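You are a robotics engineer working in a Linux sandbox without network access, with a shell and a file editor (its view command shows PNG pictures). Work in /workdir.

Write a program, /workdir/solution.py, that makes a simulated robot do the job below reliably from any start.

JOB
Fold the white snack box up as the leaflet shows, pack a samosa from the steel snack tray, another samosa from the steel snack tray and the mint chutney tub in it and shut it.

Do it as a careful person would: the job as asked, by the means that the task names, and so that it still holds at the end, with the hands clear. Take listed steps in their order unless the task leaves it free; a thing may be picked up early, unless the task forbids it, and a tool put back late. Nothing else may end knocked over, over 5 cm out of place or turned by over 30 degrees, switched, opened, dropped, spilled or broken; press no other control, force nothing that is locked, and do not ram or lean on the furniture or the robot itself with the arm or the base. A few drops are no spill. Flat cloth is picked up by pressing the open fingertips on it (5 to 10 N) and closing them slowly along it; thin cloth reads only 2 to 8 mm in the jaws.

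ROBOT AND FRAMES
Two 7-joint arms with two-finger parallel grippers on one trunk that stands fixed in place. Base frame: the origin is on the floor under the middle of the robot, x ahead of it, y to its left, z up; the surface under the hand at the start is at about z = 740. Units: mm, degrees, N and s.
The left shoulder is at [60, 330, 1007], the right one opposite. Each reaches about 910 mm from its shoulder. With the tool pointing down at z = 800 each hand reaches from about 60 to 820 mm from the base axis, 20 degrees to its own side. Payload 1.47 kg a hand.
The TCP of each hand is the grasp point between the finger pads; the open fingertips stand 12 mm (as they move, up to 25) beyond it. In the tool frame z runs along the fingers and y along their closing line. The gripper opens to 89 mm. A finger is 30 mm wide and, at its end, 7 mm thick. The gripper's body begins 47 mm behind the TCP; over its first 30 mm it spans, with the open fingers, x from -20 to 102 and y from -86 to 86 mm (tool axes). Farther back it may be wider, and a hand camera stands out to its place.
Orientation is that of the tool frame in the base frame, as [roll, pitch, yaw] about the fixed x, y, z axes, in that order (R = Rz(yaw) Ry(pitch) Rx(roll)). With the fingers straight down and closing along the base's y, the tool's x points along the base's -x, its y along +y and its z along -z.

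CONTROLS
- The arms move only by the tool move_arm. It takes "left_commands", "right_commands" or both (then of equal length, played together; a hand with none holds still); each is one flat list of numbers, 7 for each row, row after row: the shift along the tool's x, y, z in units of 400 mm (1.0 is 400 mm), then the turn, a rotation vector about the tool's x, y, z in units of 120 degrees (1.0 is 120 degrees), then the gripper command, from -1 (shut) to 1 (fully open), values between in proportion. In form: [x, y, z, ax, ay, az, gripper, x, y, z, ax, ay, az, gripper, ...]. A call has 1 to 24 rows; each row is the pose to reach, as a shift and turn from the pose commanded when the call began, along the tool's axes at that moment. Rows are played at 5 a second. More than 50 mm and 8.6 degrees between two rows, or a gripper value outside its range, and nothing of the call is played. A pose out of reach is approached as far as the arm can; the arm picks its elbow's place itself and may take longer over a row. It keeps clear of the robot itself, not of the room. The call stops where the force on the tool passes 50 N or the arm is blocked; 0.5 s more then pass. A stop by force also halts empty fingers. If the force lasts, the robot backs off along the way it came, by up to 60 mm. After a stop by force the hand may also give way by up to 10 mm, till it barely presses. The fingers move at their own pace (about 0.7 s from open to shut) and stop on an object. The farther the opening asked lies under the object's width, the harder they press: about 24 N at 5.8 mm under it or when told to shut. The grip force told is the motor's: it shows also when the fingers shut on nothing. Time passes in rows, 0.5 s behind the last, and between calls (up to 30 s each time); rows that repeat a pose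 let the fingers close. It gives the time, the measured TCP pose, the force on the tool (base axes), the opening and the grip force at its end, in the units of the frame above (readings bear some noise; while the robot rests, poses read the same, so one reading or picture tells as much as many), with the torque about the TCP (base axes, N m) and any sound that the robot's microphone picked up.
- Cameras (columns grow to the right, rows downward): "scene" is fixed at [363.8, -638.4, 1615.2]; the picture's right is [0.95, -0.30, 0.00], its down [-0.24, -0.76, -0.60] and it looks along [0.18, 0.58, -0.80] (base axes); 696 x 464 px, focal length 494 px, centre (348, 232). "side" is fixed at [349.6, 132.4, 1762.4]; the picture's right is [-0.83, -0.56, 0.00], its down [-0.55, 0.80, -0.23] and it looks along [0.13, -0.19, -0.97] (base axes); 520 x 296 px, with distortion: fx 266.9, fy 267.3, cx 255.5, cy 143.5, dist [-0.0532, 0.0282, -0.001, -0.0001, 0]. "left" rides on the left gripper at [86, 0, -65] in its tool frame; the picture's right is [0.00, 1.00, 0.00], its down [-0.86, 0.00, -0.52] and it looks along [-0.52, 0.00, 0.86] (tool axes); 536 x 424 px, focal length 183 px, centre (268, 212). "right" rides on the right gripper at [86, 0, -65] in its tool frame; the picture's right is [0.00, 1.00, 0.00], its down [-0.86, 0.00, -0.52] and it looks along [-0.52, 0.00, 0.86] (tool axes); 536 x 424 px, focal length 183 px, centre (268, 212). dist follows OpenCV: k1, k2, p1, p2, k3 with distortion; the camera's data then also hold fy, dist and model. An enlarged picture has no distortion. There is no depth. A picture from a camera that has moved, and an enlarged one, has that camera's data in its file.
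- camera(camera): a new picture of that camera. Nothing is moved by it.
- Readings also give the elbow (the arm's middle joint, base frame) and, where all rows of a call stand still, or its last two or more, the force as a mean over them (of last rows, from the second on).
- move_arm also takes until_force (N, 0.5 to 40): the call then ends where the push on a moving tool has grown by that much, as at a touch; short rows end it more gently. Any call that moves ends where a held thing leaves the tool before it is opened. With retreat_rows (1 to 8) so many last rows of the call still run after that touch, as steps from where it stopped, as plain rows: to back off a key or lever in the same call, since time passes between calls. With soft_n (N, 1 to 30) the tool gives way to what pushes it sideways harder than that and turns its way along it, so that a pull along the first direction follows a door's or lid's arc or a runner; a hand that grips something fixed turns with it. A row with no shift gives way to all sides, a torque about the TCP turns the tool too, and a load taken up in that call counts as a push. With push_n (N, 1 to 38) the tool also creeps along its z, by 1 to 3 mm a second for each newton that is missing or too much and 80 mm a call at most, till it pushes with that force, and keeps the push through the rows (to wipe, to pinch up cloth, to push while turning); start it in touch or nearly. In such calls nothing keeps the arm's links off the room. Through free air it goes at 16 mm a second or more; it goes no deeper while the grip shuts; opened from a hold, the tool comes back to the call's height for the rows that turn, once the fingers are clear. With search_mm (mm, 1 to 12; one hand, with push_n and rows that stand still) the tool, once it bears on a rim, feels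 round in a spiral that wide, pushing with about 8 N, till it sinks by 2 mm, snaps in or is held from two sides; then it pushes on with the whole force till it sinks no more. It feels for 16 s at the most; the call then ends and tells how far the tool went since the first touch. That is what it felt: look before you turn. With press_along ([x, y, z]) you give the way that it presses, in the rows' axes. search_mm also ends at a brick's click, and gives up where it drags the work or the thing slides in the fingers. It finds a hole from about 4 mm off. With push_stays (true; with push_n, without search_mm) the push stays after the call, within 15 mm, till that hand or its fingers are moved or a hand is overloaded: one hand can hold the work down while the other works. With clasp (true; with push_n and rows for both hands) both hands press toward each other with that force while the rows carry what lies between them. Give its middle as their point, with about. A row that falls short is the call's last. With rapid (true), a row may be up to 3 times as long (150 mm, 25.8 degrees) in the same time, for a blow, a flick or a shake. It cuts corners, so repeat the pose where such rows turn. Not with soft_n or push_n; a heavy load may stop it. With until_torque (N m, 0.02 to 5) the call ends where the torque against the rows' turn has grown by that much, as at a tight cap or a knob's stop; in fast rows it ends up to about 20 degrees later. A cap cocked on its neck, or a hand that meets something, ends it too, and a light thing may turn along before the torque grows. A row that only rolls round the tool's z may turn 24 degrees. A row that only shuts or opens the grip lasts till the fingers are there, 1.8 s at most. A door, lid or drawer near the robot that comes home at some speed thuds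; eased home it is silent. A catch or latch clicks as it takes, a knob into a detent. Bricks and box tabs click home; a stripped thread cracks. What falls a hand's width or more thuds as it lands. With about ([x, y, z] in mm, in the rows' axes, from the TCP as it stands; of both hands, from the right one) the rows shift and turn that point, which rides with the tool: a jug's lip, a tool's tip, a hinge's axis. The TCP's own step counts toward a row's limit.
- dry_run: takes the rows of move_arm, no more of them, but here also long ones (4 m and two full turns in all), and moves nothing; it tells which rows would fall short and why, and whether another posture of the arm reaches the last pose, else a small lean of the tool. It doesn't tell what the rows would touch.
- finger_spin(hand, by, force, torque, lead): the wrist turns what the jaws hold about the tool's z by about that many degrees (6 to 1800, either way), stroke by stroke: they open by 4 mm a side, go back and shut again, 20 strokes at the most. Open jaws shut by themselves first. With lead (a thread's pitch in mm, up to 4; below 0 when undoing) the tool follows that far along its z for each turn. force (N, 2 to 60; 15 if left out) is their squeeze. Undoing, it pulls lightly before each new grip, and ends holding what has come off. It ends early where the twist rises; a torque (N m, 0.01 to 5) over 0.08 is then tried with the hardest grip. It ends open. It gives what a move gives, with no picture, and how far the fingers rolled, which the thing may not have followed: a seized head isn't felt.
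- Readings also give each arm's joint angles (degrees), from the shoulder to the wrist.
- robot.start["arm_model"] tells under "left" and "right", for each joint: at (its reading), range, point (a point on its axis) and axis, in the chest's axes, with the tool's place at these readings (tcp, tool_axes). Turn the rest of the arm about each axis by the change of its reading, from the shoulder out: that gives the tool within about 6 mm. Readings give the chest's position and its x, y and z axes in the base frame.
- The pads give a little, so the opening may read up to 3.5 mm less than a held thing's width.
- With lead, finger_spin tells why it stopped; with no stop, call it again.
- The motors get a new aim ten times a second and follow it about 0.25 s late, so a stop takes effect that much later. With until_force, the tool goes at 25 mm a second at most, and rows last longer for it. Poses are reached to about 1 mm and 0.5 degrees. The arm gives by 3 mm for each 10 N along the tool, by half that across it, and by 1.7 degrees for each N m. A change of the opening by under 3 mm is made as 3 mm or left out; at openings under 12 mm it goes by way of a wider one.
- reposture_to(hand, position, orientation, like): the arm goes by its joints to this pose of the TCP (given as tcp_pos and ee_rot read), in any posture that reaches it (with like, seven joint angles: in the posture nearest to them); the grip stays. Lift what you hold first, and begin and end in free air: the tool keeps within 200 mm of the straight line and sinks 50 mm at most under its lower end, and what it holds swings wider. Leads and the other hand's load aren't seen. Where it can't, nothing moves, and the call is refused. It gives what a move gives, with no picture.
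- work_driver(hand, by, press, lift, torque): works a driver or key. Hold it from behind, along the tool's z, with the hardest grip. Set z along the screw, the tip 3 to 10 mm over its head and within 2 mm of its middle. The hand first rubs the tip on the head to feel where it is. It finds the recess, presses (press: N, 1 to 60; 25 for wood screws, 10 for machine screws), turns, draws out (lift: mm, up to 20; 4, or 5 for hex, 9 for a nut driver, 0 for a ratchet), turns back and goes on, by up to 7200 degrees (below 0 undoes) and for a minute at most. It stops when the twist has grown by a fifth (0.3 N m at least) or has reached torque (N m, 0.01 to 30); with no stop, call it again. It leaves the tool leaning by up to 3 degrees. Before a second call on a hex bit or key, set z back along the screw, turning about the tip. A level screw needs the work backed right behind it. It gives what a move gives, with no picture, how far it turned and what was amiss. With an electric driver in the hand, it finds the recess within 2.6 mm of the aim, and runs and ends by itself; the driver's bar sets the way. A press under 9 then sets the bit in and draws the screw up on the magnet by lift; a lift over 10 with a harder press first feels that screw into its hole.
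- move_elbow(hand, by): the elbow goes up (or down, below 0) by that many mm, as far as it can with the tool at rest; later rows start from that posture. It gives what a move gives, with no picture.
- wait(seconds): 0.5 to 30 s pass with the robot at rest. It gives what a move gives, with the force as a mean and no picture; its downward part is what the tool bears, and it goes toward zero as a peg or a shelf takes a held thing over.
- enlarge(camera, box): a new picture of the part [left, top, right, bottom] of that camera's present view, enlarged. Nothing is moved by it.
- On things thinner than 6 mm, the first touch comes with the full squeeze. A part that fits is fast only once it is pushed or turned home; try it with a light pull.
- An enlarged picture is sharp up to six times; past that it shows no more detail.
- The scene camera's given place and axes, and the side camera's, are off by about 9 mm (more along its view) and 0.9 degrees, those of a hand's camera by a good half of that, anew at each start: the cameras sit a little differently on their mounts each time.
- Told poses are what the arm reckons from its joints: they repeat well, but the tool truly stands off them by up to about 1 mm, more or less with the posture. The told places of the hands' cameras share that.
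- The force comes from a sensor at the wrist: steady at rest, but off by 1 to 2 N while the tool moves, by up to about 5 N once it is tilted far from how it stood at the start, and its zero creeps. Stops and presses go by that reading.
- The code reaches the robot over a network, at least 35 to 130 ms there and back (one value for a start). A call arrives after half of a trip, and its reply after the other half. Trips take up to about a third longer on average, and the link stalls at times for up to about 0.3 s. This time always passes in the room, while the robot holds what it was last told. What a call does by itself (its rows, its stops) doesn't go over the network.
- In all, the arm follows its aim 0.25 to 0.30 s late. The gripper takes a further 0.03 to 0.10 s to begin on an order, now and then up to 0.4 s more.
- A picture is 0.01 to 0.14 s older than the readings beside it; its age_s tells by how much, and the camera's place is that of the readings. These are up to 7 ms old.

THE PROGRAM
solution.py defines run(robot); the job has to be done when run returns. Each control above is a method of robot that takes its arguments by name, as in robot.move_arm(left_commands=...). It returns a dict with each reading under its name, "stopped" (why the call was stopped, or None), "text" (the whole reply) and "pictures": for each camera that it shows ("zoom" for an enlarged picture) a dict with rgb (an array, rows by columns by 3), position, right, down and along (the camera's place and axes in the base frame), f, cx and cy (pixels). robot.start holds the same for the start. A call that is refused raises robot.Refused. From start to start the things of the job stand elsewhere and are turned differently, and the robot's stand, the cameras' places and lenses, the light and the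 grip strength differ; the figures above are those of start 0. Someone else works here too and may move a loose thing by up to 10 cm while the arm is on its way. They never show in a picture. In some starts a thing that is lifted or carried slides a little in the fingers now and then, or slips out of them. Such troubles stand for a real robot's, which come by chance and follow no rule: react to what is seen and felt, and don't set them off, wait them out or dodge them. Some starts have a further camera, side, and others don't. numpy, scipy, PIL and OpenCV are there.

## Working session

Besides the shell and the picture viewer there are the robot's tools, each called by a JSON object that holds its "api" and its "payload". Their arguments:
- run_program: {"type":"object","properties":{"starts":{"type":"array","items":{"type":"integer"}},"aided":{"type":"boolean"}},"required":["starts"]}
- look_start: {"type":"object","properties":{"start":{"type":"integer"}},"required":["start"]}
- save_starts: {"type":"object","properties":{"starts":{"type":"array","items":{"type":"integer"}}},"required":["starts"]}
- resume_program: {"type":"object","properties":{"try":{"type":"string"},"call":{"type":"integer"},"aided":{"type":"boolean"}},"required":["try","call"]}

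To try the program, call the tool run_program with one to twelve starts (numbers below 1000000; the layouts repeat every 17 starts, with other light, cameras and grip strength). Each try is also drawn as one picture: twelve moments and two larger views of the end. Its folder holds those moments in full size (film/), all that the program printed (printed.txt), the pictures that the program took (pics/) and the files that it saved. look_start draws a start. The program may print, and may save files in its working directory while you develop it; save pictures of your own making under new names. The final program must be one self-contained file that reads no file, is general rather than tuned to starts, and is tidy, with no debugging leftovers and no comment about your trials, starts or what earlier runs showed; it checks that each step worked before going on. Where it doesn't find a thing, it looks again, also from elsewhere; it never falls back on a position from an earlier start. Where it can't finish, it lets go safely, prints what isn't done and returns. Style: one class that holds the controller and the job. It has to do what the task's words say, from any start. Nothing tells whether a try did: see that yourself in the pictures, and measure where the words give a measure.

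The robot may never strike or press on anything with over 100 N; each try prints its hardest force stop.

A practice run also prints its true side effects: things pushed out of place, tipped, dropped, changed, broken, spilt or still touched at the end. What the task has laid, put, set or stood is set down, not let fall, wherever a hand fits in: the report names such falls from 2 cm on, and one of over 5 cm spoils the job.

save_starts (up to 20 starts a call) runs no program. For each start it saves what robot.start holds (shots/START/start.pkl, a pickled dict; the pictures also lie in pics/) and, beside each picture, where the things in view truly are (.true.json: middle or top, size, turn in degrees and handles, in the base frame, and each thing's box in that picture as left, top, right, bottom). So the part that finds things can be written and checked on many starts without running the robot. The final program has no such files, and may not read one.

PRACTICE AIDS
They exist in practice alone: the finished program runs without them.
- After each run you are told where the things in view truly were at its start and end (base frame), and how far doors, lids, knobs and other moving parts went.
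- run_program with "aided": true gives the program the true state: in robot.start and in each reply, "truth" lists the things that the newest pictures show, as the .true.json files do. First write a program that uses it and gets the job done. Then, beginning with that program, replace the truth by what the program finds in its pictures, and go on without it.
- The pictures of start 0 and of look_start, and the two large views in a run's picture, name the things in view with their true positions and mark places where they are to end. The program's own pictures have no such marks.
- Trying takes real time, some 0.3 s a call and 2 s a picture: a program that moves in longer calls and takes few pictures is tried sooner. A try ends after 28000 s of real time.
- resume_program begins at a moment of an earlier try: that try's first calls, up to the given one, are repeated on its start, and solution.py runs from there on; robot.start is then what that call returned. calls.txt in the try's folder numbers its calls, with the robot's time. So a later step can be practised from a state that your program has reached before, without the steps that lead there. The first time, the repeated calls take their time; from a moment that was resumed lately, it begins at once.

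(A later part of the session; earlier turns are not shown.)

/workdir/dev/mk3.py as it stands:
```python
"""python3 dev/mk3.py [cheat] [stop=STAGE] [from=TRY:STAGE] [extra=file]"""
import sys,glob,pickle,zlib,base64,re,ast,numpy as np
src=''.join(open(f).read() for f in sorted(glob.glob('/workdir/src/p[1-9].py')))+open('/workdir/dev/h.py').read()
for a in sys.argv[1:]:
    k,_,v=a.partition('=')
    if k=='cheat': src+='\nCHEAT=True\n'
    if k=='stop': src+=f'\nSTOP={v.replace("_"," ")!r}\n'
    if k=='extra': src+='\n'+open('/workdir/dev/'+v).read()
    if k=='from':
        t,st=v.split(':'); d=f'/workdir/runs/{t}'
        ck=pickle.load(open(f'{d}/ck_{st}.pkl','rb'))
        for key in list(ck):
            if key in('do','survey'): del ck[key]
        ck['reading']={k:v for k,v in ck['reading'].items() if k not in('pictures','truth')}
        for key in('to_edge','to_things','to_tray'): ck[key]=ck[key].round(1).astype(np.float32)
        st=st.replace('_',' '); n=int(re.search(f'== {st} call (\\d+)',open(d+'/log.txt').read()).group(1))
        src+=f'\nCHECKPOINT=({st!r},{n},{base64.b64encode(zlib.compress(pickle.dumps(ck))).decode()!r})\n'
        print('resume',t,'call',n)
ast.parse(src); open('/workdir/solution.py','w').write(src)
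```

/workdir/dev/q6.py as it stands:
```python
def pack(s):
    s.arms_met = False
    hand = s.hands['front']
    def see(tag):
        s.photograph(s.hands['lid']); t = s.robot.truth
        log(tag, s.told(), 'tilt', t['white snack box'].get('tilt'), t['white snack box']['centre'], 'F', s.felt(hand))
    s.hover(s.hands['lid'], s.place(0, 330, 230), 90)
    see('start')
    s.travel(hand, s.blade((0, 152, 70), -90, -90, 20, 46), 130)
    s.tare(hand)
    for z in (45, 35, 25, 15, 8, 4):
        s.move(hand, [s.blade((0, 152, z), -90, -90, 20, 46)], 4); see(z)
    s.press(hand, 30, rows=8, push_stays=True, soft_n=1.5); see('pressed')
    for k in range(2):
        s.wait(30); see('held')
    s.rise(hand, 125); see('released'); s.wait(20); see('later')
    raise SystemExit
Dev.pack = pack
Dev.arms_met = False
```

```bash
cd /workdir; grep -h "^==" runs/074_start59/log.txt | cut -c1-40; grep "raise_back" runs/074_start59/trace.txt | cut -d' ' -f1,2,5- | sed 's/| l [^|]*j\[[^]]*\]//; s/j\[[^]]*\]//; s/front:.*inn:[0-9]*//; s/NS:[0-9]*//g;s/FS:[0-9]*//;s/[NF][BF]E:[0-9]*//g' | cut -c1-170; python3 dev/mk3.py from=074_start59:packing extra=q6.py
```

```text
== sides call 17 t 26 ||  @407,-139,172
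== back ears call 81 t 174 || NS:90 NBE:
== front ears call 101 t 219 || NS:91 NB
== front wall call 129 t 276 || NS:90 NB
== flap call 171 t 364 || front:90 top:9
== far wing call 197 t 415 || front:90 t
== near wing call 215 t 456 || front:90 
== back wall call 234 t 497 || front:90 
== packing call 263 t 560 || front:90 to
== lid call 335 t 682 || front:90 top:90
243 515s  | r [  0.9 261.6 138. ] F[ 0.2 -0.  -0.4] w88.7/0  ||  flap:86  NW:96    FW:96   @423,-156,180
244 0s
245 518s  | r [-86.1 225.4  66.7] F[ 0.1 -0.  -0.1] w36.0/0  ||  flap:86  NW:96    FW:96   @423,-156,180
246 519s  | r [-91.  225.1  23.8] F[ 0.1 -0.1  0. ] w36.0/0  ||  flap:86  NW:96    FW:96   @423,-156,180
247 520s  | r [-90.6 224.9  22.5] F[ 0.7 -0.6 -0.2] w2.0/23  ||  flap:86  NW:96    FW:96   @423,-156,181
248 523s  | r [-90.7 190.7  97.5] F[ 1.6 -0.4 -3. ] w2.0/24  ||  flap:86  NW:96    FW:96   @424,-157,181
249 526s  | r [-90.6 122.3 142.7] F[ 1.8 -0.  -4.5] w2.0/23  ||  back:66 lid:-1 flap:86  NW:96    FW:96   @424,-157,181
250 529s  | r [-90.8 122.3 142.8] F[ 0.6 -0.1 -4.4] w2.0/23  ||  back:66 lid:-1 flap:86  NW:96    FW:96   @424,-157,181
251 532s  | r [-90.9 206.1  77.3] F[-1.6 -0.8 -0.7] w2.0/23  ||  back:66 lid:-3 flap:86  NW:96    FW:97   @424,-157,181
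252 534s  | r [-90.7 206.1  76.5] F[-0.2 -0.3 -0.5] w36.0/0  ||  back:66 lid:-2 flap:86  NW:96    FW:96   @424,-157,181
253 535s  | r [-84.3 187.1 124.9] F[ 0.3 -0.1 -0.7] w36.0/0  ||  back:66 lid:-2 flap:86  NW:96    FW:96   @424,-157,181
254 538s  | r [ -0.8 318.   10.2] F[ 0.4 -0.  -0.2] w16.0/0  ||  back:66 lid:-2 flap:86  NW:96    FW:96   @424,-157,181
255 542s  | r [ -0.3 221.2 126.3] F[-0.1  0.5 -0.7] w16.0/0  ||  back:66 lid:4 flap:86  NW:96    FW:96   @424,-157,181
256 546s  | r [ -0.6  94.  177.2] F[ 0.4  0.5 -0.4] w16.0/0  ||  back:66 lid:8 flap:86  NW:96    FW:96   @424,-157,181
257 550s  | r [ -0.3  94.3 177.3] F[ 0.1  0.6 -0.1] w16.0/0  ||  back:66 lid:8 flap:86  NW:96    FW:96   @424,-157,181
258 554s  | r [ -0.9 318.4  11.1] F[ 0.5  0.2 -0.5] w16.0/0  ||  back:66 flap:86  NW:96    FW:96   @424,-157,181
259 555s  ||  back:66 flap:86  NW:96    FW:96   @423,-156,181 STOP stopped in row 3 (left hand): the held thing left the tool; the commanded pose is now the measured one
260 556s  ||  back:66 flap:86  NW:96    FW:96   @423,-156,181
261 559s | r [ -0.3 340.4 178.4] F[-0.  -0.4 -0.4] w88.7/0  ||  back:31 flap:86  NW:96    FW:96   @423,-156,181
262 560s  ||  back:31 flap:86  NW:96    FW:96   @423,-156,181
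263 0s
resume 074_start59 call 263
```

```bash
cd /workdir; ls; ls src dev; wc -l src/*.py solution.py; cat dev/q6.py 2>/dev/null || cat q6.py
```

```text
dev
pics
runs
shots
solution.py
src
src_v1
start0
t_geo.py
t_list.py
tile.py
v
dev:
arm.json
e1.py
e10.py
e11.py
e12.py
e13.py
e14.py
e15.py
e16.py
e17.py
e18.py
e19.py
e2.py
e20.py
e21.py
e22.py
e23.py
e24.py
e25.py
e3.py
e4.py
e5.py
e6.py
e7.py
e8.py
e9.py
ed.py
ev.py
final_v1.py
g1.py
g2.py
h.py
lib0.py
lib1.py
lk.sh
mk.sh
mk2.sh
mk3.py
off.py
ortho.py
outl.py
q1.py
q2.py
q3.py
q4.py
q5.py
q6.py
rep.py
s1.py
s2.py
s3.py
s4.py
summ.py
t1.py
t2.py
t3.py
t4.py
t5.py
t6.py
t7.py
t8.py
topv.py
tr.sh
x1.py
x2.py

src:
end.py
p1.py
p2.py
p3.py
p4.py
p5.py
p6.py
p7.py
     4 src/end.py
   236 src/p1.py
   186 src/p2.py
   166 src/p3.py
   214 src/p4.py
   189 src/p5.py
   288 src/p6.py
   177 src/p7.py
  1596 solution.py
  3056 total
def pack(s):
    s.arms_met = False
    hand = s.hands['front']
    def see(tag):
        s.photograph(s.hands['lid']); t = s.robot.truth
        log(tag, s.told(), 'tilt', t['white snack box'].get('tilt'), t['white snack box']['centre'], 'F', s.felt(hand))
    s.hover(s.hands['lid'], s.place(0, 330, 230), 90)
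    see('start')
    s.travel(hand, s.blade((0, 152, 70), -90, -90, 20, 46), 130)
    s.tare(hand)
    for z in (45, 35, 25, 15, 8, 4):
        s.move(hand, [s.blade((0, 152, z), -90, -90, 20, 46)], 4); see(z)
    s.press(hand, 30, rows=8, push_stays=True, soft_n=1.5); see('pressed')
    for k in range(2):
        s.wait(30); see('held')
    s.rise(hand, 125); see('released'); s.wait(20); see('later')
    raise SystemExit
Dev.pack = pack
Dev.arms_met = False
```

```bash
cd /workdir; cat src/p1.py src/p2.py
```

```text
"""Fold a snack box from its flat blank, pack two samosas and a chutney tub in it, and shut it.

Lengths are in mm, angles in degrees and forces in N. The box frame has its origin on the counter
under the middle of the floor, x toward the robot, y toward the lid and z up. Headings in that
frame count from x toward y.
"""
import re
from types import SimpleNamespace

import cv2
import numpy as np
from scipy import ndimage
from scipy.optimize import least_squares
from scipy.spatial.transform import Rotation

HANDS = ('left', 'right')
COUNTER = 740.0
UP = np.array([0.0, 0.0, 1.0])


def other_hand(hand):
    return HANDS[hand == 'left']


def vec(*values):
    return np.array(values, float)


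def unit(v):
    return v / np.linalg.norm(v, axis=-1, keepdims=True)


def cos(angle):
    return np.cos(np.radians(angle))


def sin(angle):
    return np.sin(np.radians(angle))


def wrap(angle):
    return (angle + 180) % 360 - 180


def way(angle):
    """The level unit vector with this heading."""
    return vec(cos(angle), sin(angle), 0)


def heading(v):
    return np.degrees(np.arctan2(v[1], v[0]))


def turn(axis, angle):
    return Rotation.from_rotvec(unit(np.asarray(axis, float)) * np.radians(angle)).as_matrix()


def tip_length(opening):
    """How far the fingertips stand beyond the TCP; they swing forward as they close."""
    return np.sqrt(55 ** 2 - (opening / 2 - 9) ** 2) - 30


ROUND = np.array([way(angle) for angle in range(0, 360, 6)])


def blank_panels():
    """The flat blank: name -> (parent, point on the crease, heading away from it, outline)."""
    def whole(*half):
        return list(half) + [(-x, y) for x, y in reversed(half)]

    panels = {
        'floor': (None, (0, 0), 0, whole((96, -79.6), (96, 79.6))),
        'front wall': ('floor', (0, -79.6), -90, whole((96, -79.6), (96, -135.8))),
        'wall top': ('front wall', (0, -135.8), -90, whole((94, -135.8), (94, -140.5))),
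        'inner wall': ('wall top', (0, -140.5), -90, whole(
            (94, -140.5), (91, -193.8), (69, -193.8), (67, -196), (37, -196), (35, -193.8))),
        'back wall': ('floor', (0, 79.6), 90, whole((96, 79.6), (96, 135.6))),
        'lid': ('back wall', (0, 135.6), 90, whole((92.5, 135.6), (92.5, 287))),
        'flap': ('lid', (0, 287), 90, whole((89, 287), (76.8, 336.8))),
    }
    ear = [(98, 77.2), (150.7, 77.2), (150.7, 116.3), (140.5, 136.3), (98, 136.3)]
    wing = [(92.5, 140), (100, 142), (112, 148.5), (123, 161), (135, 179), (141.8, 196), (141.8, 264.2), (92.5, 283.7)]
    for name, sx in (('near', 1), ('far', -1)):
        side = [(96, -77.2), (152, -77.2), (152, 77.2), (96, 77.2)]
        panels[f'{name} side'] = ('floor', (96 * sx, 0), 90 - 90 * sx, [(x * sx, y) for x, y in side])
        panels[f'{name} wing'] = ('lid', (92.5 * sx, 0), 90 - 90 * sx, [(x * sx, y) for x, y in wing])
        for end, sy in (('back', 1), ('front', -1)):
            panels[f'{name} {end} ear'] = (f'{name} side', (0, 77.2 * sy), 90 * sy, [(x * sx, y * sy) for x, y in ear])
    return panels


PANELS = blank_panels()
NAMES = list(PANELS)

# What the pictures are fitted to: the box's x, y and yaw, each crease's angle, each camera's mounting error,
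# and how far each arm stands off the place that it reckons.
POSE = slice(0, 3)
CREASE = {name: 3 + i for i, name in enumerate(NAMES)}
FRONT = [CREASE['front wall'], CREASE['wall top'], CREASE['inner wall']]
LID = [CREASE['back wall'], CREASE['lid']]
MOUNT = {'left': slice(-16, -10), 'right': slice(-10, -4)}
OFFSET = {'left': [-4, -3], 'right': [-2, -1]}
STATE_SIZE = 3 + len(NAMES) + 16


def panel_chart():
    """A map of the flat blank, two cells a mm, that holds each panel's number (-1 off the card)."""
    chart = np.full((1200, 1200), -1, np.int16)
    for i, name in enumerate(NAMES):
        cells = (np.array(PANELS[name][3]) + (300, 230)) * 2
        cv2.fillPoly(chart, [np.round(cells * 8).astype(np.int32)], i, shift=3)
    return chart


CHART = panel_chart()


def panel_at(points):
    cells = np.clip(np.round((points[..., :2] + (300, 230)) * 2), 0, 1199).astype(int)
    return CHART[cells[..., 1], cells[..., 0]]


def edge_samples():
    """Points along every panel's outline, with the outward normal, and whether the card is cut there or which crease it is."""
    rows = []
    for i, name in enumerate(NAMES):
        outline = np.array(PANELS[name][3], float)
        sense = np.sign(cv2.contourArea(outline.astype(np.float32), oriented=True))
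        for a, b in zip(outline, np.roll(outline, -1, axis=0)):
            count = int(np.linalg.norm(b - a) / 6)
            dx, dy = unit(b - a) * sense
            rows += [(i, *(a + (b - a) * (k + 0.5) / count), 1, dy, -dx, 0) for k in range(count)]
    rows = np.array(rows)
    panel, point, normal = rows[:, 0].astype(int), rows[:, 1:4], rows[:, 4:7]
    neighbour = panel_at(point + 0.9 * normal)
    return SimpleNamespace(panel=panel, point=point, normal=normal, cut=neighbour < 0, crease=CREASE['floor'] + np.maximum(panel, neighbour))


EDGES = edge_samples()


def folded(state):
    """Each panel's rotation and shift from the flat blank to the box frame."""
    rotations, shifts = [np.eye(3)], [np.zeros(3)]
    for name in NAMES[1:]:
        parent, point, away, _ = PANELS[name]
        i, pivot = NAMES.index(parent), vec(*point, 1)
        fold = turn(way(away - 90), state[CREASE[name]])
        rotations.append(rotations[i] @ fold)
        shifts.append(shifts[i] + rotations[i] @ (pivot - fold @ pivot))
    return np.array(rotations), np.array(shifts)


def pixels(image, uv):
    """The image's values at these (column, row) places, interpolated."""
    flat = uv.reshape(-1, 2).astype(np.float32)
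    padded = np.resize(flat, (len(flat) // 512 + 1, 512, 2))
    values = cv2.remap(image, padded, None, cv2.INTER_LINEAR, borderMode=cv2.BORDER_REPLICATE)
    return values.reshape(-1, *image.shape[2:])[:len(flat)].reshape(uv.shape[:-1] + image.shape[2:])


def signed_distance(mask):
    return ndimage.distance_transform_edt(mask) - ndimage.distance_transform_edt(~mask)


MAP_CELL = 4
MAP = np.dstack(np.meshgrid(np.arange(100, 1000, MAP_CELL), np.arange(-800, 700, MAP_CELL), COUNTER, indexing='ij'))


def stage_needs():
    """What each stage of the job asks of the place where the box lies, in the box frame.

    hold: which hand pins the card, at what y, with what force and lean.
    front, lid: where that hand's wrist goes, as (x, y, the camera's heading).
    clear: circles (x, y, radius) that the fingers need free. firm: the same, where they bear on the counter.
    raises: the panels that no longer lie on the counter after it.
    """
    on_floor, on_lid = (0, -55, -90), (0, 73, -90)
    ears = [(x, y) for x in (-125, 125) for y in (60, 160)]
    stages = {
        'sides': dict(
            hold=('front', -70, 24, 0), front=[on_floor], lid=[(167, 5, 180), (110, 5, 180), (-135, 35, 180)],
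            clear=[(-174, 10, 24), (174, 10, 24)], firm=[(157, 5, 10)], raises=('side', ' ear')),
        'back ears': dict(
            hold=('front', -70, 24, 0), front=[on_floor], lid=[(x, y, 90) for x, y in ears],
            clear=[(-125, 150, 28), (125, 150, 28)]),
        'front ears': dict(
            hold=('lid', 70, 24, 0), front=[(x, -y, -90) for x, y in ears], lid=[(0, 55, 90)],
            clear=[(-125, -150, 28), (125, -150, 28)]),
        'front wall': dict(
            hold=('lid', 70, 24, 0), front=[(0, -210, -90), (0, -50, -90), (0, -30, 180), (170, -77, 180)], lid=[(0, 55, 90)],
            clear=[(0, -218, 26)], firm=[(0, -199, 12)], raises=('front wall', 'wall top', 'inner wall')),
        'flap': dict(
            hold=('front', 152, 30, 20), front=[on_lid], lid=[(0, 352, 90), (0, 255, 90)],
            clear=[(0, 360, 26)], firm=[(0, 342, 12)], raises=('flap',)),
        'far wing': dict(
            hold=('front', 152, 30, 20), front=[on_lid], lid=[(-130, 250, 180)], clear=[(-164, 250, 24)], raises=('far wing',)),
        'near wing': dict(
            hold=('front', 152, 30, 20), front=[on_lid], lid=[(157, 250, 180), (100, 250, 180)],
            clear=[(164, 250, 24)], firm=[(147, 250, 10)], raises=('near wing',)),
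        'back wall': dict(
            hold=('front', -60, 15, 0), front=[on_floor], lid=[(-92, 380, 90), (0, 440, 90), (-92, 30, 90)],
            clear=[(-92, 345, 35), (0, 330, 30), (0, 425, 35)]),
        'packing': dict(front=[(-46, 14, 180), (46, 14, 180)]),
        'lid': dict(front=[(0, -170, -90), (0, -100, -90)], lid=[(0, 440, 90), (0, 10, 90)], clear=[(0, 330, 30), (0, 425, 35)]),
    }
    needs, lying = {}, list(NAMES)
    for stage, given in stages.items():
        corners = np.concatenate([PANELS[name][3] for name in lying])
        along = EDGES.point[EDGES.cut & np.isin(EDGES.panel, [NAMES.index(name) for name in lying])][::5, :2]
        card = np.unique(np.round(np.concatenate([corners, along]) / 6) * 6, axis=0)
        needs[stage] = SimpleNamespace(
            hold=given.get('hold'), card=np.column_stack([card, np.full(len(card), 4)]),
            **{key: np.array(given.get(key, []), float).reshape(-1, 3) for key in ('front', 'lid', 'clear', 'firm')})
        lying = [name for name in lying if not name.endswith(given.get('raises', ()))]
    return needs


NEEDS = stage_needs()

# Panels that are pried off the counter and bent past their angle, since card springs back: the place on the crease,
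# how far along it the blade moves on, the panel's length, how far it is first bent, and the angles it may rest at.
FOLDS = {
    'near side': ((96, 5), 45, 56, 159, (86, 92)),
    'far side': ((-96, 5), 45, 56, 157.5, (86, 92)),
    'flap': ((0, 287), 0, 49.8, 146, (80, 89)),
    'far wing': ((-92.5, 250), 0, 49.3, 164, (92, 99)),
    'near wing': ((92.5, 250), 0, 49.3, 164, (92, 99)),
}
SLOTS = (('samosa', (46, 14)), ('samosa', (-46, 14)), ('chutney tub', (0, -24)))


class Trouble(Exception):
    """A step could not be done."""


class Packer:
    """The controller of both arms and the job."""

    def __init__(self, robot):
        self.robot = robot
        self.reading = robot.start
        chest = np.array(robot.start['chest position'], float)
        self.shoulder = {hand: chest + robot.start['arm_model'][hand]['point'][0] for hand in HANDS}
        self.aim = {hand: (*self.measured(hand), 89) for hand in HANDS}
        self.rest_force = {hand: np.zeros(3) for hand in HANDS}
        self.clicks = 0
        self.arms_met = False
        self.state = np.zeros(STATE_SIZE)
        self.handedness = 1
        self.hands = {}
        self.tint = {}
        self.to_edge = self.to_things = self.to_tray = self.tray = self.supply = None
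        self.holding = self.carrying = None

    # ------------------------------------------------------------------ readings and moves

    def note(self, reply):
        if 'left_tcp_pos' in reply:
            self.reading = reply
        self.clicks += sum(line.count('click') for line in reply['text'].splitlines() if line.startswith('heard'))
        self.arms_met |= 'meet the other arm' in reply['text']
        return reply

    def measured(self, hand):
        return (np.array(self.reading[f'{hand}_tcp_pos'], float),
                Rotation.from_euler('xyz', self.reading[f'{hand}_ee_rot'], degrees=True).as_matrix())

    def sync(self, hand):
        self.aim[hand] = (*self.measured(hand), self.aim[hand][2])

    def tare(self, hand):
        self.rest_force[hand] = np.array(self.reading[f'{hand}_force'], float)

    def felt(self, hand):
        """The force on the tool since it was last tared, in base axes."""
        return self.reading[f'{hand}_force'] - self.rest_force[hand]

    def wait(self, seconds):
        self.note(self.robot.wait(seconds=seconds))

    def rows(self, paths, step):
        """Cut paths of (position, rotation, opening) into rows; a None keeps what was there before."""
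        rows, last = {hand: [] for hand in paths}, {hand: self.aim[hand] for hand in paths}
        for i in range(max(map(len, paths.values()))):
            legs = {}
            for hand, path in paths.items():
                goal = [old if new is None else new for old, new in zip(last[hand], path[min(i, len(path) - 1)])]
                legs[hand] = (last[hand], goal, Rotation.from_matrix(last[hand][1].T @ goal[1]).as_rotvec(degrees=True))
                last[hand] = goal
            need = max(max(np.linalg.norm(b[0] - a[0]) / step, np.linalg.norm(spin) / 8.4) for a, b, spin in legs.values())
            count = max(1, int(np.ceil(need - 1e-6)))
            for hand, (a, b, spin) in legs.items():
                for f in np.arange(1, count + 1) / count:
                    rotation = a[1] @ Rotation.from_rotvec(spin * f, degrees=True).as_matrix()
                    rows[hand].append((a[0] + (b[0] - a[0]) * f, rotation, a[2] + (b[2] - a[2]) * f))
        return rows

    def encode(self, hand, rows):
        origin, axes, _ = self.aim[hand]
        numbers = []
        for position, rotation, opening in rows:
            spin = Rotation.from_matrix(axes.T @ rotation).as_rotvec(degrees=True)
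            numbers += [*((position - origin) @ axes / 400), *(spin / 120), np.clip(opening / 44.5 - 1, -1, 1)]
        return [float(n) for n in numbers]

    def play(self, paths, step=45, **options):
        """Move the hands along their paths, by at most step mm a row. Gives why they stopped early, or None."""
        rows, resumes = self.rows(paths, step), 12
        while total := len(next(iter(rows.values()))):
            count = int(np.ceil(total / np.ceil(total / 24)))
            commands = {f'{hand}_commands': self.encode(hand, rows[hand][:count]) for hand in rows}
            reply = self.note(self.robot.move_arm(**commands, **options))
            stopped = reply['stopped']
            for hand in rows:
                self.aim[hand] = rows[hand][count - 1]
                miss = np.linalg.norm(self.measured(hand)[0] - self.aim[hand][0])
                short = 'short' in reply['text'] and miss > 6 and not stopped
                if stopped or short or 'push_n' in options:
                    self.sync(hand)
                if short and 'push_n' not in options:
                    raise Trouble(f'the {hand} arm fell short of its pose')
            if stopped and 'left the tool' in stopped and not self.carrying and resumes:
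                played = min(int(re.search(r'\d+', stopped).group()), total - 1)
                rows, resumes = self.rows({hand: rest[played:] for hand, rest in rows.items()}, step), resumes - 1
                continue
            if stopped and ('left the tool' in stopped or 'until_force' in options):
                return stopped
            if stopped:
                raise Trouble(stopped)
            rows = {hand: rest[count:] for hand, rest in rows.items()}
        return None

    def move(self, hand, path, step=45, **options):
        return self.play({hand: path}, step, **options)

    def press(self, hand, force, direction=-UP, rows=6, opening=None, **options):
        """Bear on something with this force."""
        along = [float(v) for v in direction @ self.aim[hand][1]]
        return self.move(hand, [(None, None, opening)] * rows, push_n=force, press_along=along, **options)

    def settle(self, hand, path):
        """Move into free air and rest there. A press leaves the robot's own aim deeper than the tool, so take it afresh."""
        self.move(hand, path + [(None, None, None)])
        goal = self.aim[hand]
        self.sync(hand)
        if np.linalg.norm(self.aim[hand][0] - goal[0]) > 3:
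            self.move(hand, [goal])

    def rise(self, hand, height, opening=None):
        x, y, z = self.aim[hand][0]
        self.settle(hand, [(vec(x, y, max(z, COUNTER + height)), None, opening)])

    def twist(self, hand, position, rotation):
        """How far the wrist is turned from having its camera away from the shoulder, and the tool's tilt."""
        tilt = Rotation.align_vectors([rotation[:, 2]], [-UP])[0]
        return wrap(heading(tilt.inv().apply(rotation[:, 0])) - heading(position - self.shoulder[hand])), tilt.as_rotvec()

    def route(self, hand, goal, height):
        """A path up, across and gently down, on which the wrist turns the way that keeps it off its stop."""
        start = self.aim[hand]
        a, b = (vec(*pose[0][:2], max(pose[0][2], COUNTER + height)) for pose in (start, goal))
        (twist_a, tilt_a), (twist_b, tilt_b) = self.twist(hand, *start[:2]), self.twist(hand, *goal[:2])
        path = [(a, None, None)]
        for f in (1 / 3, 2 / 3, 1):
            position = a + (b - a) * f
            level = self.tool_axes(heading(position - self.shoulder[hand]) + twist_a + (twist_b - twist_a) * f)
            tilt = Rotation.from_rotvec(tilt_a + (tilt_b - tilt_a) * f).as_matrix()
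            path.append((position, tilt @ level, start[2] + (goal[2] - start[2]) * f))
        return path + [(goal[0] + UP * gap, goal[1], goal[2]) for gap in (30, 15, 6, 0) if gap == 0 or goal[0][2] + gap < b[2]]

    def travel(self, hand, goal, height=125):
        return self.move(hand, self.route(hand, goal, height))

    def reposture(self, hand, position, rotation, swivel=0):
        """Go to a pose in free air by the joints, ending with the elbow up over the line to the tool, or swivelled out from there."""
        sign = -1 if hand == 'left' else 1
        out = position - self.shoulder[hand]
        shoulder, elbow = (np.interp(np.hypot(*out[:2]), (300, 660), ends) for ends in ((-10, 50), (165, 75)))
        like = vec(sign * heading(out), shoulder, 0, elbow, 0, 180 - shoulder - elbow, -sign * self.twist(hand, position, rotation)[0])
        like += swivel * vec(-0.85, 0, 1, 0, -0.9, 0, 0.55)
        self.note(self.robot.reposture_to(
            hand=hand, position=[float(v) for v in position], like=[float(v) for v in like],
            orientation=[float(v) for v in Rotation.from_matrix(rotation).as_euler('xyz', degrees=True)]))
        self.sync(hand)

    @staticmethod
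    def tool_axes(camera_heading, nod=0):
        """Fingers down, the camera toward this heading (base frame); a nod leans the hand toward its camera."""
        x, z = way(camera_heading) * cos(nod) - UP * sin(nod), -UP * cos(nod) - way(camera_heading) * sin(nod)
        return np.column_stack([x, np.cross(z, x), z])

    # ------------------------------------------------------------------ poses about the box

    def place(self, x, y, z):
        origin, axes = self.frame()
        return origin + axes @ vec(x, y, z)

    def in_box(self, points):
        origin, axes = self.frame()
        return (points - origin) @ axes

    def direction(self, angle):
        return self.frame()[1] @ way(angle)

    def between(self, at, camera, opening, nod=0):
        """The pose with the point midway between the fingertips at this place of the box frame."""
        axes = self.tool_axes(heading(self.direction(camera)), nod)
        return self.place(*at) - axes[:, 2] * tip_length(opening), axes, opening

    def pad(self, at, toward, camera, opening, lean=0):
        """The pose with the tip of one pad, the one toward this heading, at this place; a lean dips that pad."""
        side = self.direction(toward)
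        axes = turn(np.cross(UP, side), lean) @ self.tool_axes(heading(self.direction(camera)))
        side = side * cos(lean) - UP * sin(lean)
        return self.place(*at) - side * opening / 2 - axes[:, 2] * tip_length(opening), axes, opening

    def blade(self, at, push, camera, lean=0, opening=16):
        """The pose with the leading corners of the fingertips' narrow sides at this place; it leans the way it pushes."""
        sign = np.sign(cos(camera - push))
        position, axes, _ = self.between(at, camera, opening, lean * sign)
        return position - axes[:, 0] * 15 * sign, axes, opening
```

```bash
cd /workdir; cat src/p3.py src/p4.py
```

```text
    # ------------------------------------------------------------------ seeing the box

    def prepare(self, hand, picture):
        """A hand camera's picture with the maps that the searches use."""
        rgb = picture['rgb'].astype(np.float32)
        log = np.log(cv2.GaussianBlur(rgb, (0, 0), 0.6) + 12)
        grey = rgb.mean(axis=2)
        black = (grey < 0.3 * np.percentile(grey, 80)).astype(np.uint8)
        hidden = cv2.dilate(cv2.morphologyEx(black, cv2.MORPH_OPEN, np.ones((6, 6))), np.ones((7, 7)))
        view = SimpleNamespace(
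            hand=hand, rgb=rgb, log=log, warmth=log[..., 0] - log[..., 2], f=picture['f'],
            centre=vec(picture['cx'], picture['cy']) - 0.5, position=np.array(picture['position'], float),
            axes=np.array([picture['right'], picture['down'], picture['along']], float).T)
        hidden[:3], hidden[int(view.centre[1] + 0.8 * view.f):], hidden[:, :3], hidden[:, -3:] = 1, 1, 1, 1
        rays = unit(np.dstack([*((np.indices(grey.shape)[::-1].T - view.centre) / view.f).T, np.ones(grey.shape)])) @ view.axes.T
        other, axes = self.measured(other_hand(hand))
        balls = [(other - back * axes[:, 2], 56) for back in range(85, 250, 40)] + [(self.measured(hand)[0], 38)] * (self.carrying == hand)
        for centre, radius in balls:
            hidden[rays @ (centre - view.position) > np.sqrt(np.sum((centre - view.position) ** 2) - radius ** 2)] = 1
        view.clear = (1 - hidden).astype(np.float32)
        return view

    def photograph(self, hand):
        reply = self.note(self.robot.camera(camera=hand))
        return self.prepare(hand, reply['pictures'][hand])

    def eye(self, view, state=None):
        """The camera's place and axes, corrected for its mounting error."""
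        state = self.state if state is None else state
        shift, spin = state[MOUNT[view.hand]].reshape(2, 3)
        position = view.position + view.axes @ shift + vec(*state[OFFSET[view.hand]], 0)
        return position, view.axes @ Rotation.from_rotvec(spin, degrees=True).as_matrix()

    def project(self, view, points, state=None):
        position, axes = self.eye(view, state)
        p = (points - position) @ axes
        return np.where(p[..., 2:] > 20, p[..., :2] / np.maximum(p[..., 2:], 20) * view.f + view.centre, -50)

    def frame(self, state=None):
        """The box frame's origin and axes. It is left-handed where the lid lies to the left."""
        x, y, yaw = (self.state if state is None else state)[POSE]
        return vec(x, y, COUNTER), np.column_stack([way(yaw) * self.handedness, way(yaw + 90), UP])

    def placed(self, state):
        """Each panel's rotation and shift from the flat blank to the base frame."""
        origin, axes = self.frame(state)
        rotations, shifts = folded(state)
        return axes @ rotations, origin + shifts @ axes.T

    def edges_in(self, view, state):
        """The edge samples that this view should show: as a dark cut face, as an outline or as the ridge of a fold."""
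        rotations, shifts = self.placed(state)
        own = rotations[EDGES.panel]
        points = np.einsum('nij,nj->ni', own, EDGES.point) + shifts[EDGES.panel]
        normals, faces = np.einsum('nij,nj->ni', own, EDGES.normal), own[:, :, 2]
        eye = self.eye(view, state)[0]
        rays, ranges = unit(points - eye), np.linalg.norm(points - eye, axis=1)
        width, facing = -2 * np.sum(normals * rays, axis=1) * view.f / ranges, np.sign(np.sum(faces * rays, axis=1))
        across = unit(np.cross(np.cross(normals, faces), rays))
        across *= np.sign(np.sum(across * normals, axis=1))[:, None]
        fold = state[EDGES.crease] * ~EDGES.cut
        dark, ridge = EDGES.cut & (width > 1.1), (fold > 30) & (facing > 0)
        offset = normals * np.tan(np.radians(fold.clip(0, 100) / 2))[:, None] - faces * (facing * ~dark)[:, None]
        points = points + offset
        ranges = np.linalg.norm(points - eye, axis=1)

        def first_card(targets):
            lines = np.einsum('pji,nj->pni', rotations, unit(targets - eye))
            starts = np.einsum('pji,pj->pi', rotations, eye - shifts)[:, None]
            reach = (1 - starts[..., 2]) / (lines[..., 2] + 1e-9)
            hit = (panel_at(starts + reach[..., None] * lines) == np.arange(len(NAMES))[:, None]) & (reach > 0)
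            return np.where(hit, reach, np.inf).min(axis=0)

        aside = across * (1.5 + 2 * ranges / view.f)[:, None]
        ahead, beyond, within = first_card(points), first_card(points + aside), first_card(points - aside)
        uv = self.project(view, points, state)
        shown = (dark | ridge | EDGES.cut & (beyond > ranges + 12)) & (np.minimum(ahead, beyond) > ranges - 0.8 - 4 * ridge)
        shown &= (pixels(view.clear, uv) > 0.99) & (within > ranges - 15)
        return SimpleNamespace(
            panel=EDGES.panel[shown], flat=(EDGES.point + np.einsum('nji,nj->ni', own, offset))[shown], point=points[shown],
            across=across[shown], uv=uv[shown], normal=unit(self.project(view, points + across, state)[shown] - uv[shown]),
            dark=dark[shown], width=width[shown], scale=np.maximum(view.f / ranges[shown], 1),
            outline=(np.isinf(beyond) & np.isfinite(within))[shown])

    @staticmethod
    def response(view, edges, offsets):
        """How much the picture looks like each edge, at these offsets (pixels) along its normal."""
        along = edges.normal[:, None, ::-1] * (1, -1)

        def profile(shift):
            uv = edges.uv[:, None] + edges.normal[:, None] * (offsets * edges.scale[:, None] + shift[:, None])[..., None]
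            return np.mean([pixels(view.log, uv + along * k) for k in (-1.5, 0, 1.5)], axis=0)

        span = np.where(edges.dark, edges.width / 2 + 1.2, 0.9)
        before, middle, after = profile(-span), profile(0 * span), profile(span)
        valley = np.minimum(before, after)[..., 2] - middle[..., 2] + 0.2 * (before + after - 2 * middle)[..., 2]
        step = after - before
        step = np.hypot(step.mean(axis=2), step[..., 0] - step[..., 2])
        return np.where(edges.dark[:, None], valley / 0.2, step / 0.08)

    def search(self, view, span, spin, step):
        """Put the box where its outline best parts white card from the warmer counter; gives that share."""
        edges = self.edges_in(view, self.state)
        keep = np.flatnonzero(edges.outline)
        if len(keep) < 12:
            return 0
        keep = keep[::len(keep) // 150 + 1]
        origin = self.frame()[0]
        probes = np.array([edges.point[keep] + edges.across[keep] * step * k for k in (0.8, -0.8)]) - origin
        warmth = cv2.GaussianBlur(view.warmth, (0, 0), 0.5 + step / 6)
        grid = np.arange(-span, span + 1e-6, step)
        shifts = np.array([(x, y, 0) for x in grid for y in grid])
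        best = (-1, None)
        for angle in np.arange(-spin, spin + 1e-6, step * 0.4):
            uv = self.project(view, origin + (probes @ turn(UP, angle).T)[:, None] + shifts[None, :, None])
            outside, inside = pixels(warmth, uv)
            scores = np.mean(np.tanh((outside - inside) / 0.06) * pixels(view.clear, uv).min(axis=0), axis=1)
            best = max(best, (scores.max(), (*shifts[scores.argmax(), :2], angle)))
        self.state[POSE] += best[1]
        return best[0]

    def search_crease(self, view, name):
        """Set a crease to the angle at which the edges that swing with it show best; gives how well they show."""
        _, hinge, away, _ = PANELS[name]
        family = [name]
        for other in NAMES:
            family += [other] * (PANELS[other][0] in family)
        angles = np.append(np.arange(-48 * name.endswith(' ear'), 61 if name.endswith(' wall') else 121, 3), self.angle(name))
        state, scores = self.state.copy(), []
        for angle in angles:
            state[CREASE[name]] = angle
            edges = self.edges_in(view, state)
            swinging = np.isin(edges.panel, [NAMES.index(other) for other in family]) & ((edges.flat - vec(*hinge, 0)) @ way(away) > 8)
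            strength = np.tanh(self.response(view, edges, vec(-1, 0, 1)).max(axis=1).clip(0) ** 2)
            scores.append(np.sum(strength[swinging] - 0.3) - 0.1 * min(abs(angle - self.angle(name)), 20))
        self.state[CREASE[name]] = angles[int(np.argmax(scores))]
        return max(scores)

    def fit(self, views, slack, radii=(5, 2.5, 1.5)):
        """Fit the state to the edges in the views; slack says how far each entry may be off. Gives the share of edges found."""
        free, prior = np.flatnonzero(slack), self.state.copy()
        for radius in radii:
            offsets, matches, expected = np.arange(-radius, radius + 0.1, 0.25), [], 0
            for view in views:
                edges = self.edges_in(view, self.state)
                response = self.response(view, edges, offsets)
                peak = np.argmax(response * np.exp(-0.3 * (offsets / radius) ** 2), axis=1)
                found = (response[np.arange(len(peak)), peak] > 0.6) & (peak > 0) & (peak < len(offsets) - 1)
                seen, gauge = edges.uv + edges.normal * (offsets[peak] * edges.scale)[:, None], edges.normal / edges.scale[:, None]
                matches.append((view, edges.panel[found], edges.flat[found], gauge[found], seen[found]))
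                expected += len(peak)

            def misses(values):
                state = prior.copy()
                state[free] = values
                rotations, shifts = self.placed(state)
                out = []
                for view, panel, flat, gauge, seen in matches:
                    points = np.einsum('nij,nj->ni', rotations[panel], flat) + shifts[panel]
                    out.append(np.sum((self.project(view, points, state) - seen) * gauge, axis=1) / (0.3 * radius + 0.3))
                return np.concatenate(out + [(values - prior[free]) / slack[free]])

            result = least_squares(misses, self.state[free], loss='cauchy', x_scale=slack[free], max_nfev=12)
            self.state[free] = result.x
        return np.sum(abs(result.fun[:-len(free)]) < 1.3) / max(expected, 40)

    def locate(self, view, creases=()):
        """Take the box's pose from a picture, and the angles of the creases that may have changed."""
        slack = np.zeros(STATE_SIZE)
        slack[POSE] = 6, 6, 2
        slack[[i for i in CREASE.values() if abs(self.state[i]) > 3]] = 1.5
        slack[[CREASE[name] for name in creases]] = 5
        before, fits = self.state.copy(), []
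        for searches in ([None], [(20, 11.2, 4)] * 2, [(120, 48, 8), (20, 11.2, 4)]):
            self.state = before.copy()
            for search in searches:
                if search:
                    self.search(view, *search)
                self.fit([view], slack)
                for name in creases:
                    self.search_crease(view, name)
            fits.append((self.fit([view], slack), self.state))
            if fits[-1][0] > 0.8:
                break
        share, state = max(fits, key=lambda fit: fit[0])
        self.state = state if share > 0.62 else before
        return share > 0.62

    def still_there(self, hand):
        """Whether a picture from where the hand is shows the box about where it was last seen."""
        known = self.state.copy()
        in_place = self.locate(self.photograph(hand)) and np.linalg.norm((self.state - known)[POSE] * (1, 1, 2)) < 15
        self.state = known
        return in_place

    def angle(self, name):
        return self.state[CREASE[name]]

    def within_reach(self, hand, position):
        out = (position - self.shoulder[hand]) * (1, 1, 0)
        return position - out + unit(out) * np.clip(np.linalg.norm(out), 230, 690)

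    def hover(self, hand, spot, camera=None, height=125):
        """Bring the open hand to this spot, its camera as near to that heading (box frame) as the wrist allows."""
        spot = self.within_reach(hand, spot)
        out = heading(spot - self.shoulder[hand])
        twist = 0 if camera is None else np.clip(wrap(heading(self.direction(camera)) - out), -150, 150)
        self.settle(hand, self.route(hand, (spot, self.tool_axes(out + twist), 89), height))

    def inspect(self, hand, y, *creases):
        """Look at the box from above this place on its middle line, and from higher up if that fails."""
        for x, z in ((0, 150), (40, 230)):
            self.hover(hand, self.place(x, y, z + 40 * (self.angle('back wall') > 10)), -90 if hand == self.hands['front'] else 90)
            view = self.photograph(hand)
            if self.locate(view, creases):
                break
        else:
            raise Trouble('the box was lost from sight')
        if self.holding and np.linalg.norm(self.in_box(self.measured(self.holding.hand)[0]) - self.holding.at) > 18:
            raise Trouble('the box has moved under the hand that holds it')
        return view

    # ------------------------------------------------------------------ seeing the counter and the snacks

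    def overview(self, aside):
        """Pictures from high over the counter, each camera looking straight down."""
        for hand, y in zip(HANDS, (200, -250)):
            self.rise(hand, 200, 89)
            self.move(hand, [(vec(400, self.aim[hand][0][1], 1070), None, None)])
            self.reposture(hand, vec(400, y + aside, 1060), self.tool_axes(0, -31))
        return [self.photograph(hand) for hand in HANDS]

    def spot_blank(self, view):
        """Search a whole picture for the flat blank."""
        self.state[POSE] = *(view.position[:2] + (-25, 50)), 180
        found = self.search(view, 220, 180, 11) > 0.42
        self.search(view, 12, 4.8, 4)
        return found

    def survey(self):
        """Find the blank, learn from it how the hand cameras sit, map the counter and find the snacks."""
        for aside in (0, 0, -120, 120):
            self.state[:] = 0
            views = self.overview(aside)
            if not any(self.spot_blank(view) for view in reversed(views)):
                continue
            spots = sorted((self.place(0, y, 190) for y in (-120, 180)), key=lambda spot: -spot[1])
            spots = {hand: self.within_reach(hand, spot) for hand, spot in zip(HANDS, spots)}
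            for twists in ((0, 0), (45, 90, 90), (0, -90, -90)):
                self.play({hand: [(spot, self.tool_axes(heading(spot - self.shoulder[hand]) + twist), 89) for twist in twists]
                           for hand, spot in spots.items()})
                views += [self.photograph(hand) for hand in HANDS]
            slack = np.zeros(STATE_SIZE)
            slack[POSE] = 20, 20, 5
            for hand in HANDS:
                slack[MOUNT[hand]], slack[OFFSET[hand]] = (5, 5, 8, 0.6, 0.6, 0.6), 1.5
            if self.fit(views, slack, (12, 8, 5, 2.5, 1.5)) < 0.75:
                continue
            self.state[OFFSET['left'] + OFFSET['right']] = 0
            self.map_counter(views)
            snacks = max((self.snacks_in(view) for view in views), key=len)
            if snacks:
                self.supply = np.mean([snack.middle for snack in snacks], axis=0)
                self.map_tray()
                self.handedness = 1 if self.supply[1] > self.place(0, 70, 0)[1] else -1
                self.hands['front'], self.hands['lid'] = HANDS[::self.handedness]
                return
        raise Trouble('the flat box and the snacks were not found')

    def from_above(self, view, points):
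        """The picture's log colours at these points, and which of the points it shows from steeply above."""
        uv = self.project(view, points)
        steep = unit(self.eye(view)[0] - points)[..., 2] > 0.45
        return pixels(view.log, uv), (pixels(view.clear, uv) > 0.99) & steep

    def hues(self, view, colour):
        """Warmth and greenness of log colours, with the white card as zero."""
        colour = colour - self.tint[view.hand][0]
        return colour @ (1, 0, -1), colour @ (-0.5, 1, -0.5)

    def like_counter(self, view, colour):
        (warmth, green), (usual_warmth, usual_green) = (self.hues(view, c) for c in (colour, self.tint[view.hand][1]))
        return (warmth > 0.55 * usual_warmth) & (warmth < 2.6 * usual_warmth) & (abs(green - usual_green) < 0.07)

    def map_counter(self, views):
        """Map how far each spot of the counter is from its edge, and from the things that stand on it."""
        card = panel_at(self.in_box(MAP)) >= 0
        inside = signed_distance(card) * MAP_CELL
        seen = [self.from_above(view, MAP) for view in views]
        for hand in HANDS:
            self.tint[hand] = [
                np.median(np.concatenate([colour[shown & zone] for view, (colour, shown) in zip(views, seen) if view.hand == hand]), axis=0)
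                for zone in (inside > 12, (inside < -10) & (inside > -60))]
        votes = sum(shown & self.like_counter(view, colour) & (colour[..., 1] > self.tint[view.hand][1][1] - 0.9)
                    for view, (colour, shown) in zip(views, seen))
        looks = sum(shown for _, shown in seen)
        bare = ndimage.binary_opening(votes > 0.4 * looks, iterations=2)
        labels = ndimage.label(bare | (inside > -9))[0]
        bare &= labels == np.median(labels[card])

        def hulls(*masks):
            filled = np.zeros(card.shape, np.uint8)
            for mask in masks:
                cv2.fillConvexPoly(filled, cv2.convexHull(np.argwhere(mask)[:, ::-1].astype(np.int32)), 1)
            return filled > 0

        self.to_edge = signed_distance(hulls(bare)) * MAP_CELL
        labels, count = ndimage.label(ndimage.binary_opening((self.to_edge > 10) & (looks > 0) & ~bare & (inside < -4.5), iterations=2))
        self.to_things = signed_distance(~hulls(*(labels == i + 1 for i in range(count)))) * MAP_CELL

    def map_tray(self):
        """Take the thing that the snacks lie on for the tray: a rectangle, whose corner may stand on the blank."""
        labels = ndimage.label(self.to_things < 0)[0]
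        label = labels.flat[np.argmin(np.linalg.norm(MAP - self.supply, axis=2) + 1e4 * (labels == 0))]
        middle, sides, angle = cv2.minAreaRect(MAP[labels == label][:, :2].astype(np.float32))
        middle = vec(*middle, COUNTER)
        self.tray = middle, angle + 90 * np.argmin(sides), min(sides)
        beyond = abs((MAP - middle) @ np.column_stack([way(angle), way(angle + 90)])) - np.divide(sides, 2) + 15
        self.to_tray = np.linalg.norm(beyond.clip(0), axis=2) + beyond.max(axis=2).clip(None, 0) - 15
        self.to_things = np.minimum(self.to_things, self.to_tray)

    @staticmethod
    def samosas(grid, cell, golden):
        """The triangles in a mask of the golden cells of a grid; two that touch are parted at their neck."""
        labels, count = ndimage.label(ndimage.distance_transform_edt(golden) * cell > 10)
        away, nearest = ndimage.distance_transform_edt(labels == 0, return_indices=True)
        labels = labels[tuple(nearest)] * (golden & (away * cell < 20))
        found = []
        for points in (grid[labels == i + 1] for i in range(count)):
            middle = points.mean(axis=0)
            reaches = ((points - middle) @ ROUND.T).max(axis=0)
            apex = np.degrees(np.angle(reaches @ (ROUND @ (1, 1j, 0)) ** 3)) / 3
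            if 1200 < len(points) * cell ** 2 < 3200 and reaches.max() < 48:
                found.append(SimpleNamespace(kind='samosa', middle=middle, points=points, closings=apex + vec(0, 120, 240)))
        return found

    @staticmethod
    def tubs(grid, cell, green):
        """The round labels in a grid's greenness, which glare may wash out."""
        found = []
        for level in (0.14, 0.1, 0.07, 0.05):
            mask = (green > level).astype(np.uint8)
            for operation, width in ((cv2.MORPH_CLOSE, 4), (cv2.MORPH_OPEN, 3)):
                mask = cv2.morphologyEx(mask, operation, cv2.getStructuringElement(cv2.MORPH_ELLIPSE, (2 * int(width / cell / 2) + 1,) * 2))
            for hull in map(cv2.convexHull, cv2.findContours(mask, cv2.RETR_EXTERNAL, cv2.CHAIN_APPROX_SIMPLE)[0]):
                moments = cv2.moments(hull)
                if 17 < np.sqrt(moments['m00'] / np.pi) * cell < 23:
                    centre = vec(moments['m10'], moments['m01']) / moments['m00']
                    middle = grid[0, 0] + vec(*centre[::-1], 0) * cell
                    is_round = moments['m00'] > 0.8 * np.pi * np.sum((hull - centre) ** 2, axis=2).max()
                    if is_round and all(np.linalg.norm(tub.middle - middle) > 25 for tub in found):
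                        found.append(SimpleNamespace(kind='chutney tub', middle=middle, points=middle + 25.5 * ROUND, closings=range(0, 360, 15)))
        return found

    def snacks_in(self, view):
        """The samosas and tubs in a picture, with their outlines on the counter and the distance to the tray's rim."""
        eye = self.eye(view)[0]
        cell = (eye[2] - COUNTER) / 230
        steps = np.arange(-280, 281) * cell
        grid = np.dstack(np.meshgrid(eye[0] + steps, eye[1] + steps, COUNTER, indexing='ij'))

        def hues_at(height):
            uv = self.project(view, grid + UP * height)
            framed = np.all((uv > 0) & (uv < view.log.shape[1::-1]), axis=2)
            return [hue * framed for hue in self.hues(view, pixels(view.log, uv))]

        warmth, green = hues_at(27)
        snacks = self.samosas(grid, cell, np.minimum(hues_at(7)[0], hues_at(21)[0]) > 0.45)
        snacks += self.tubs(grid, cell, green * (warmth < 0.35))
        snacks = [snack for snack in snacks if self.mapped(self.to_edge, snack.middle) > 0]
        colour, shown = self.from_above(view, grid + UP * 12)
        to_rim = abs(signed_distance(ndimage.binary_opening(self.like_counter(view, colour) & shown, iterations=3)) * cell + 5) - 5
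        for snack in snacks:
            snack.to_rim = lambda points: pixels(to_rim.astype(np.float32), (points[:, 1::-1] - grid[0, 0, 1::-1]) / cell)
        return snacks

    @staticmethod
    def mapped(field, points):
        return pixels(field.astype(np.float32), (points[..., 1::-1] - MAP[0, 0, 1::-1]) / MAP_CELL)
```

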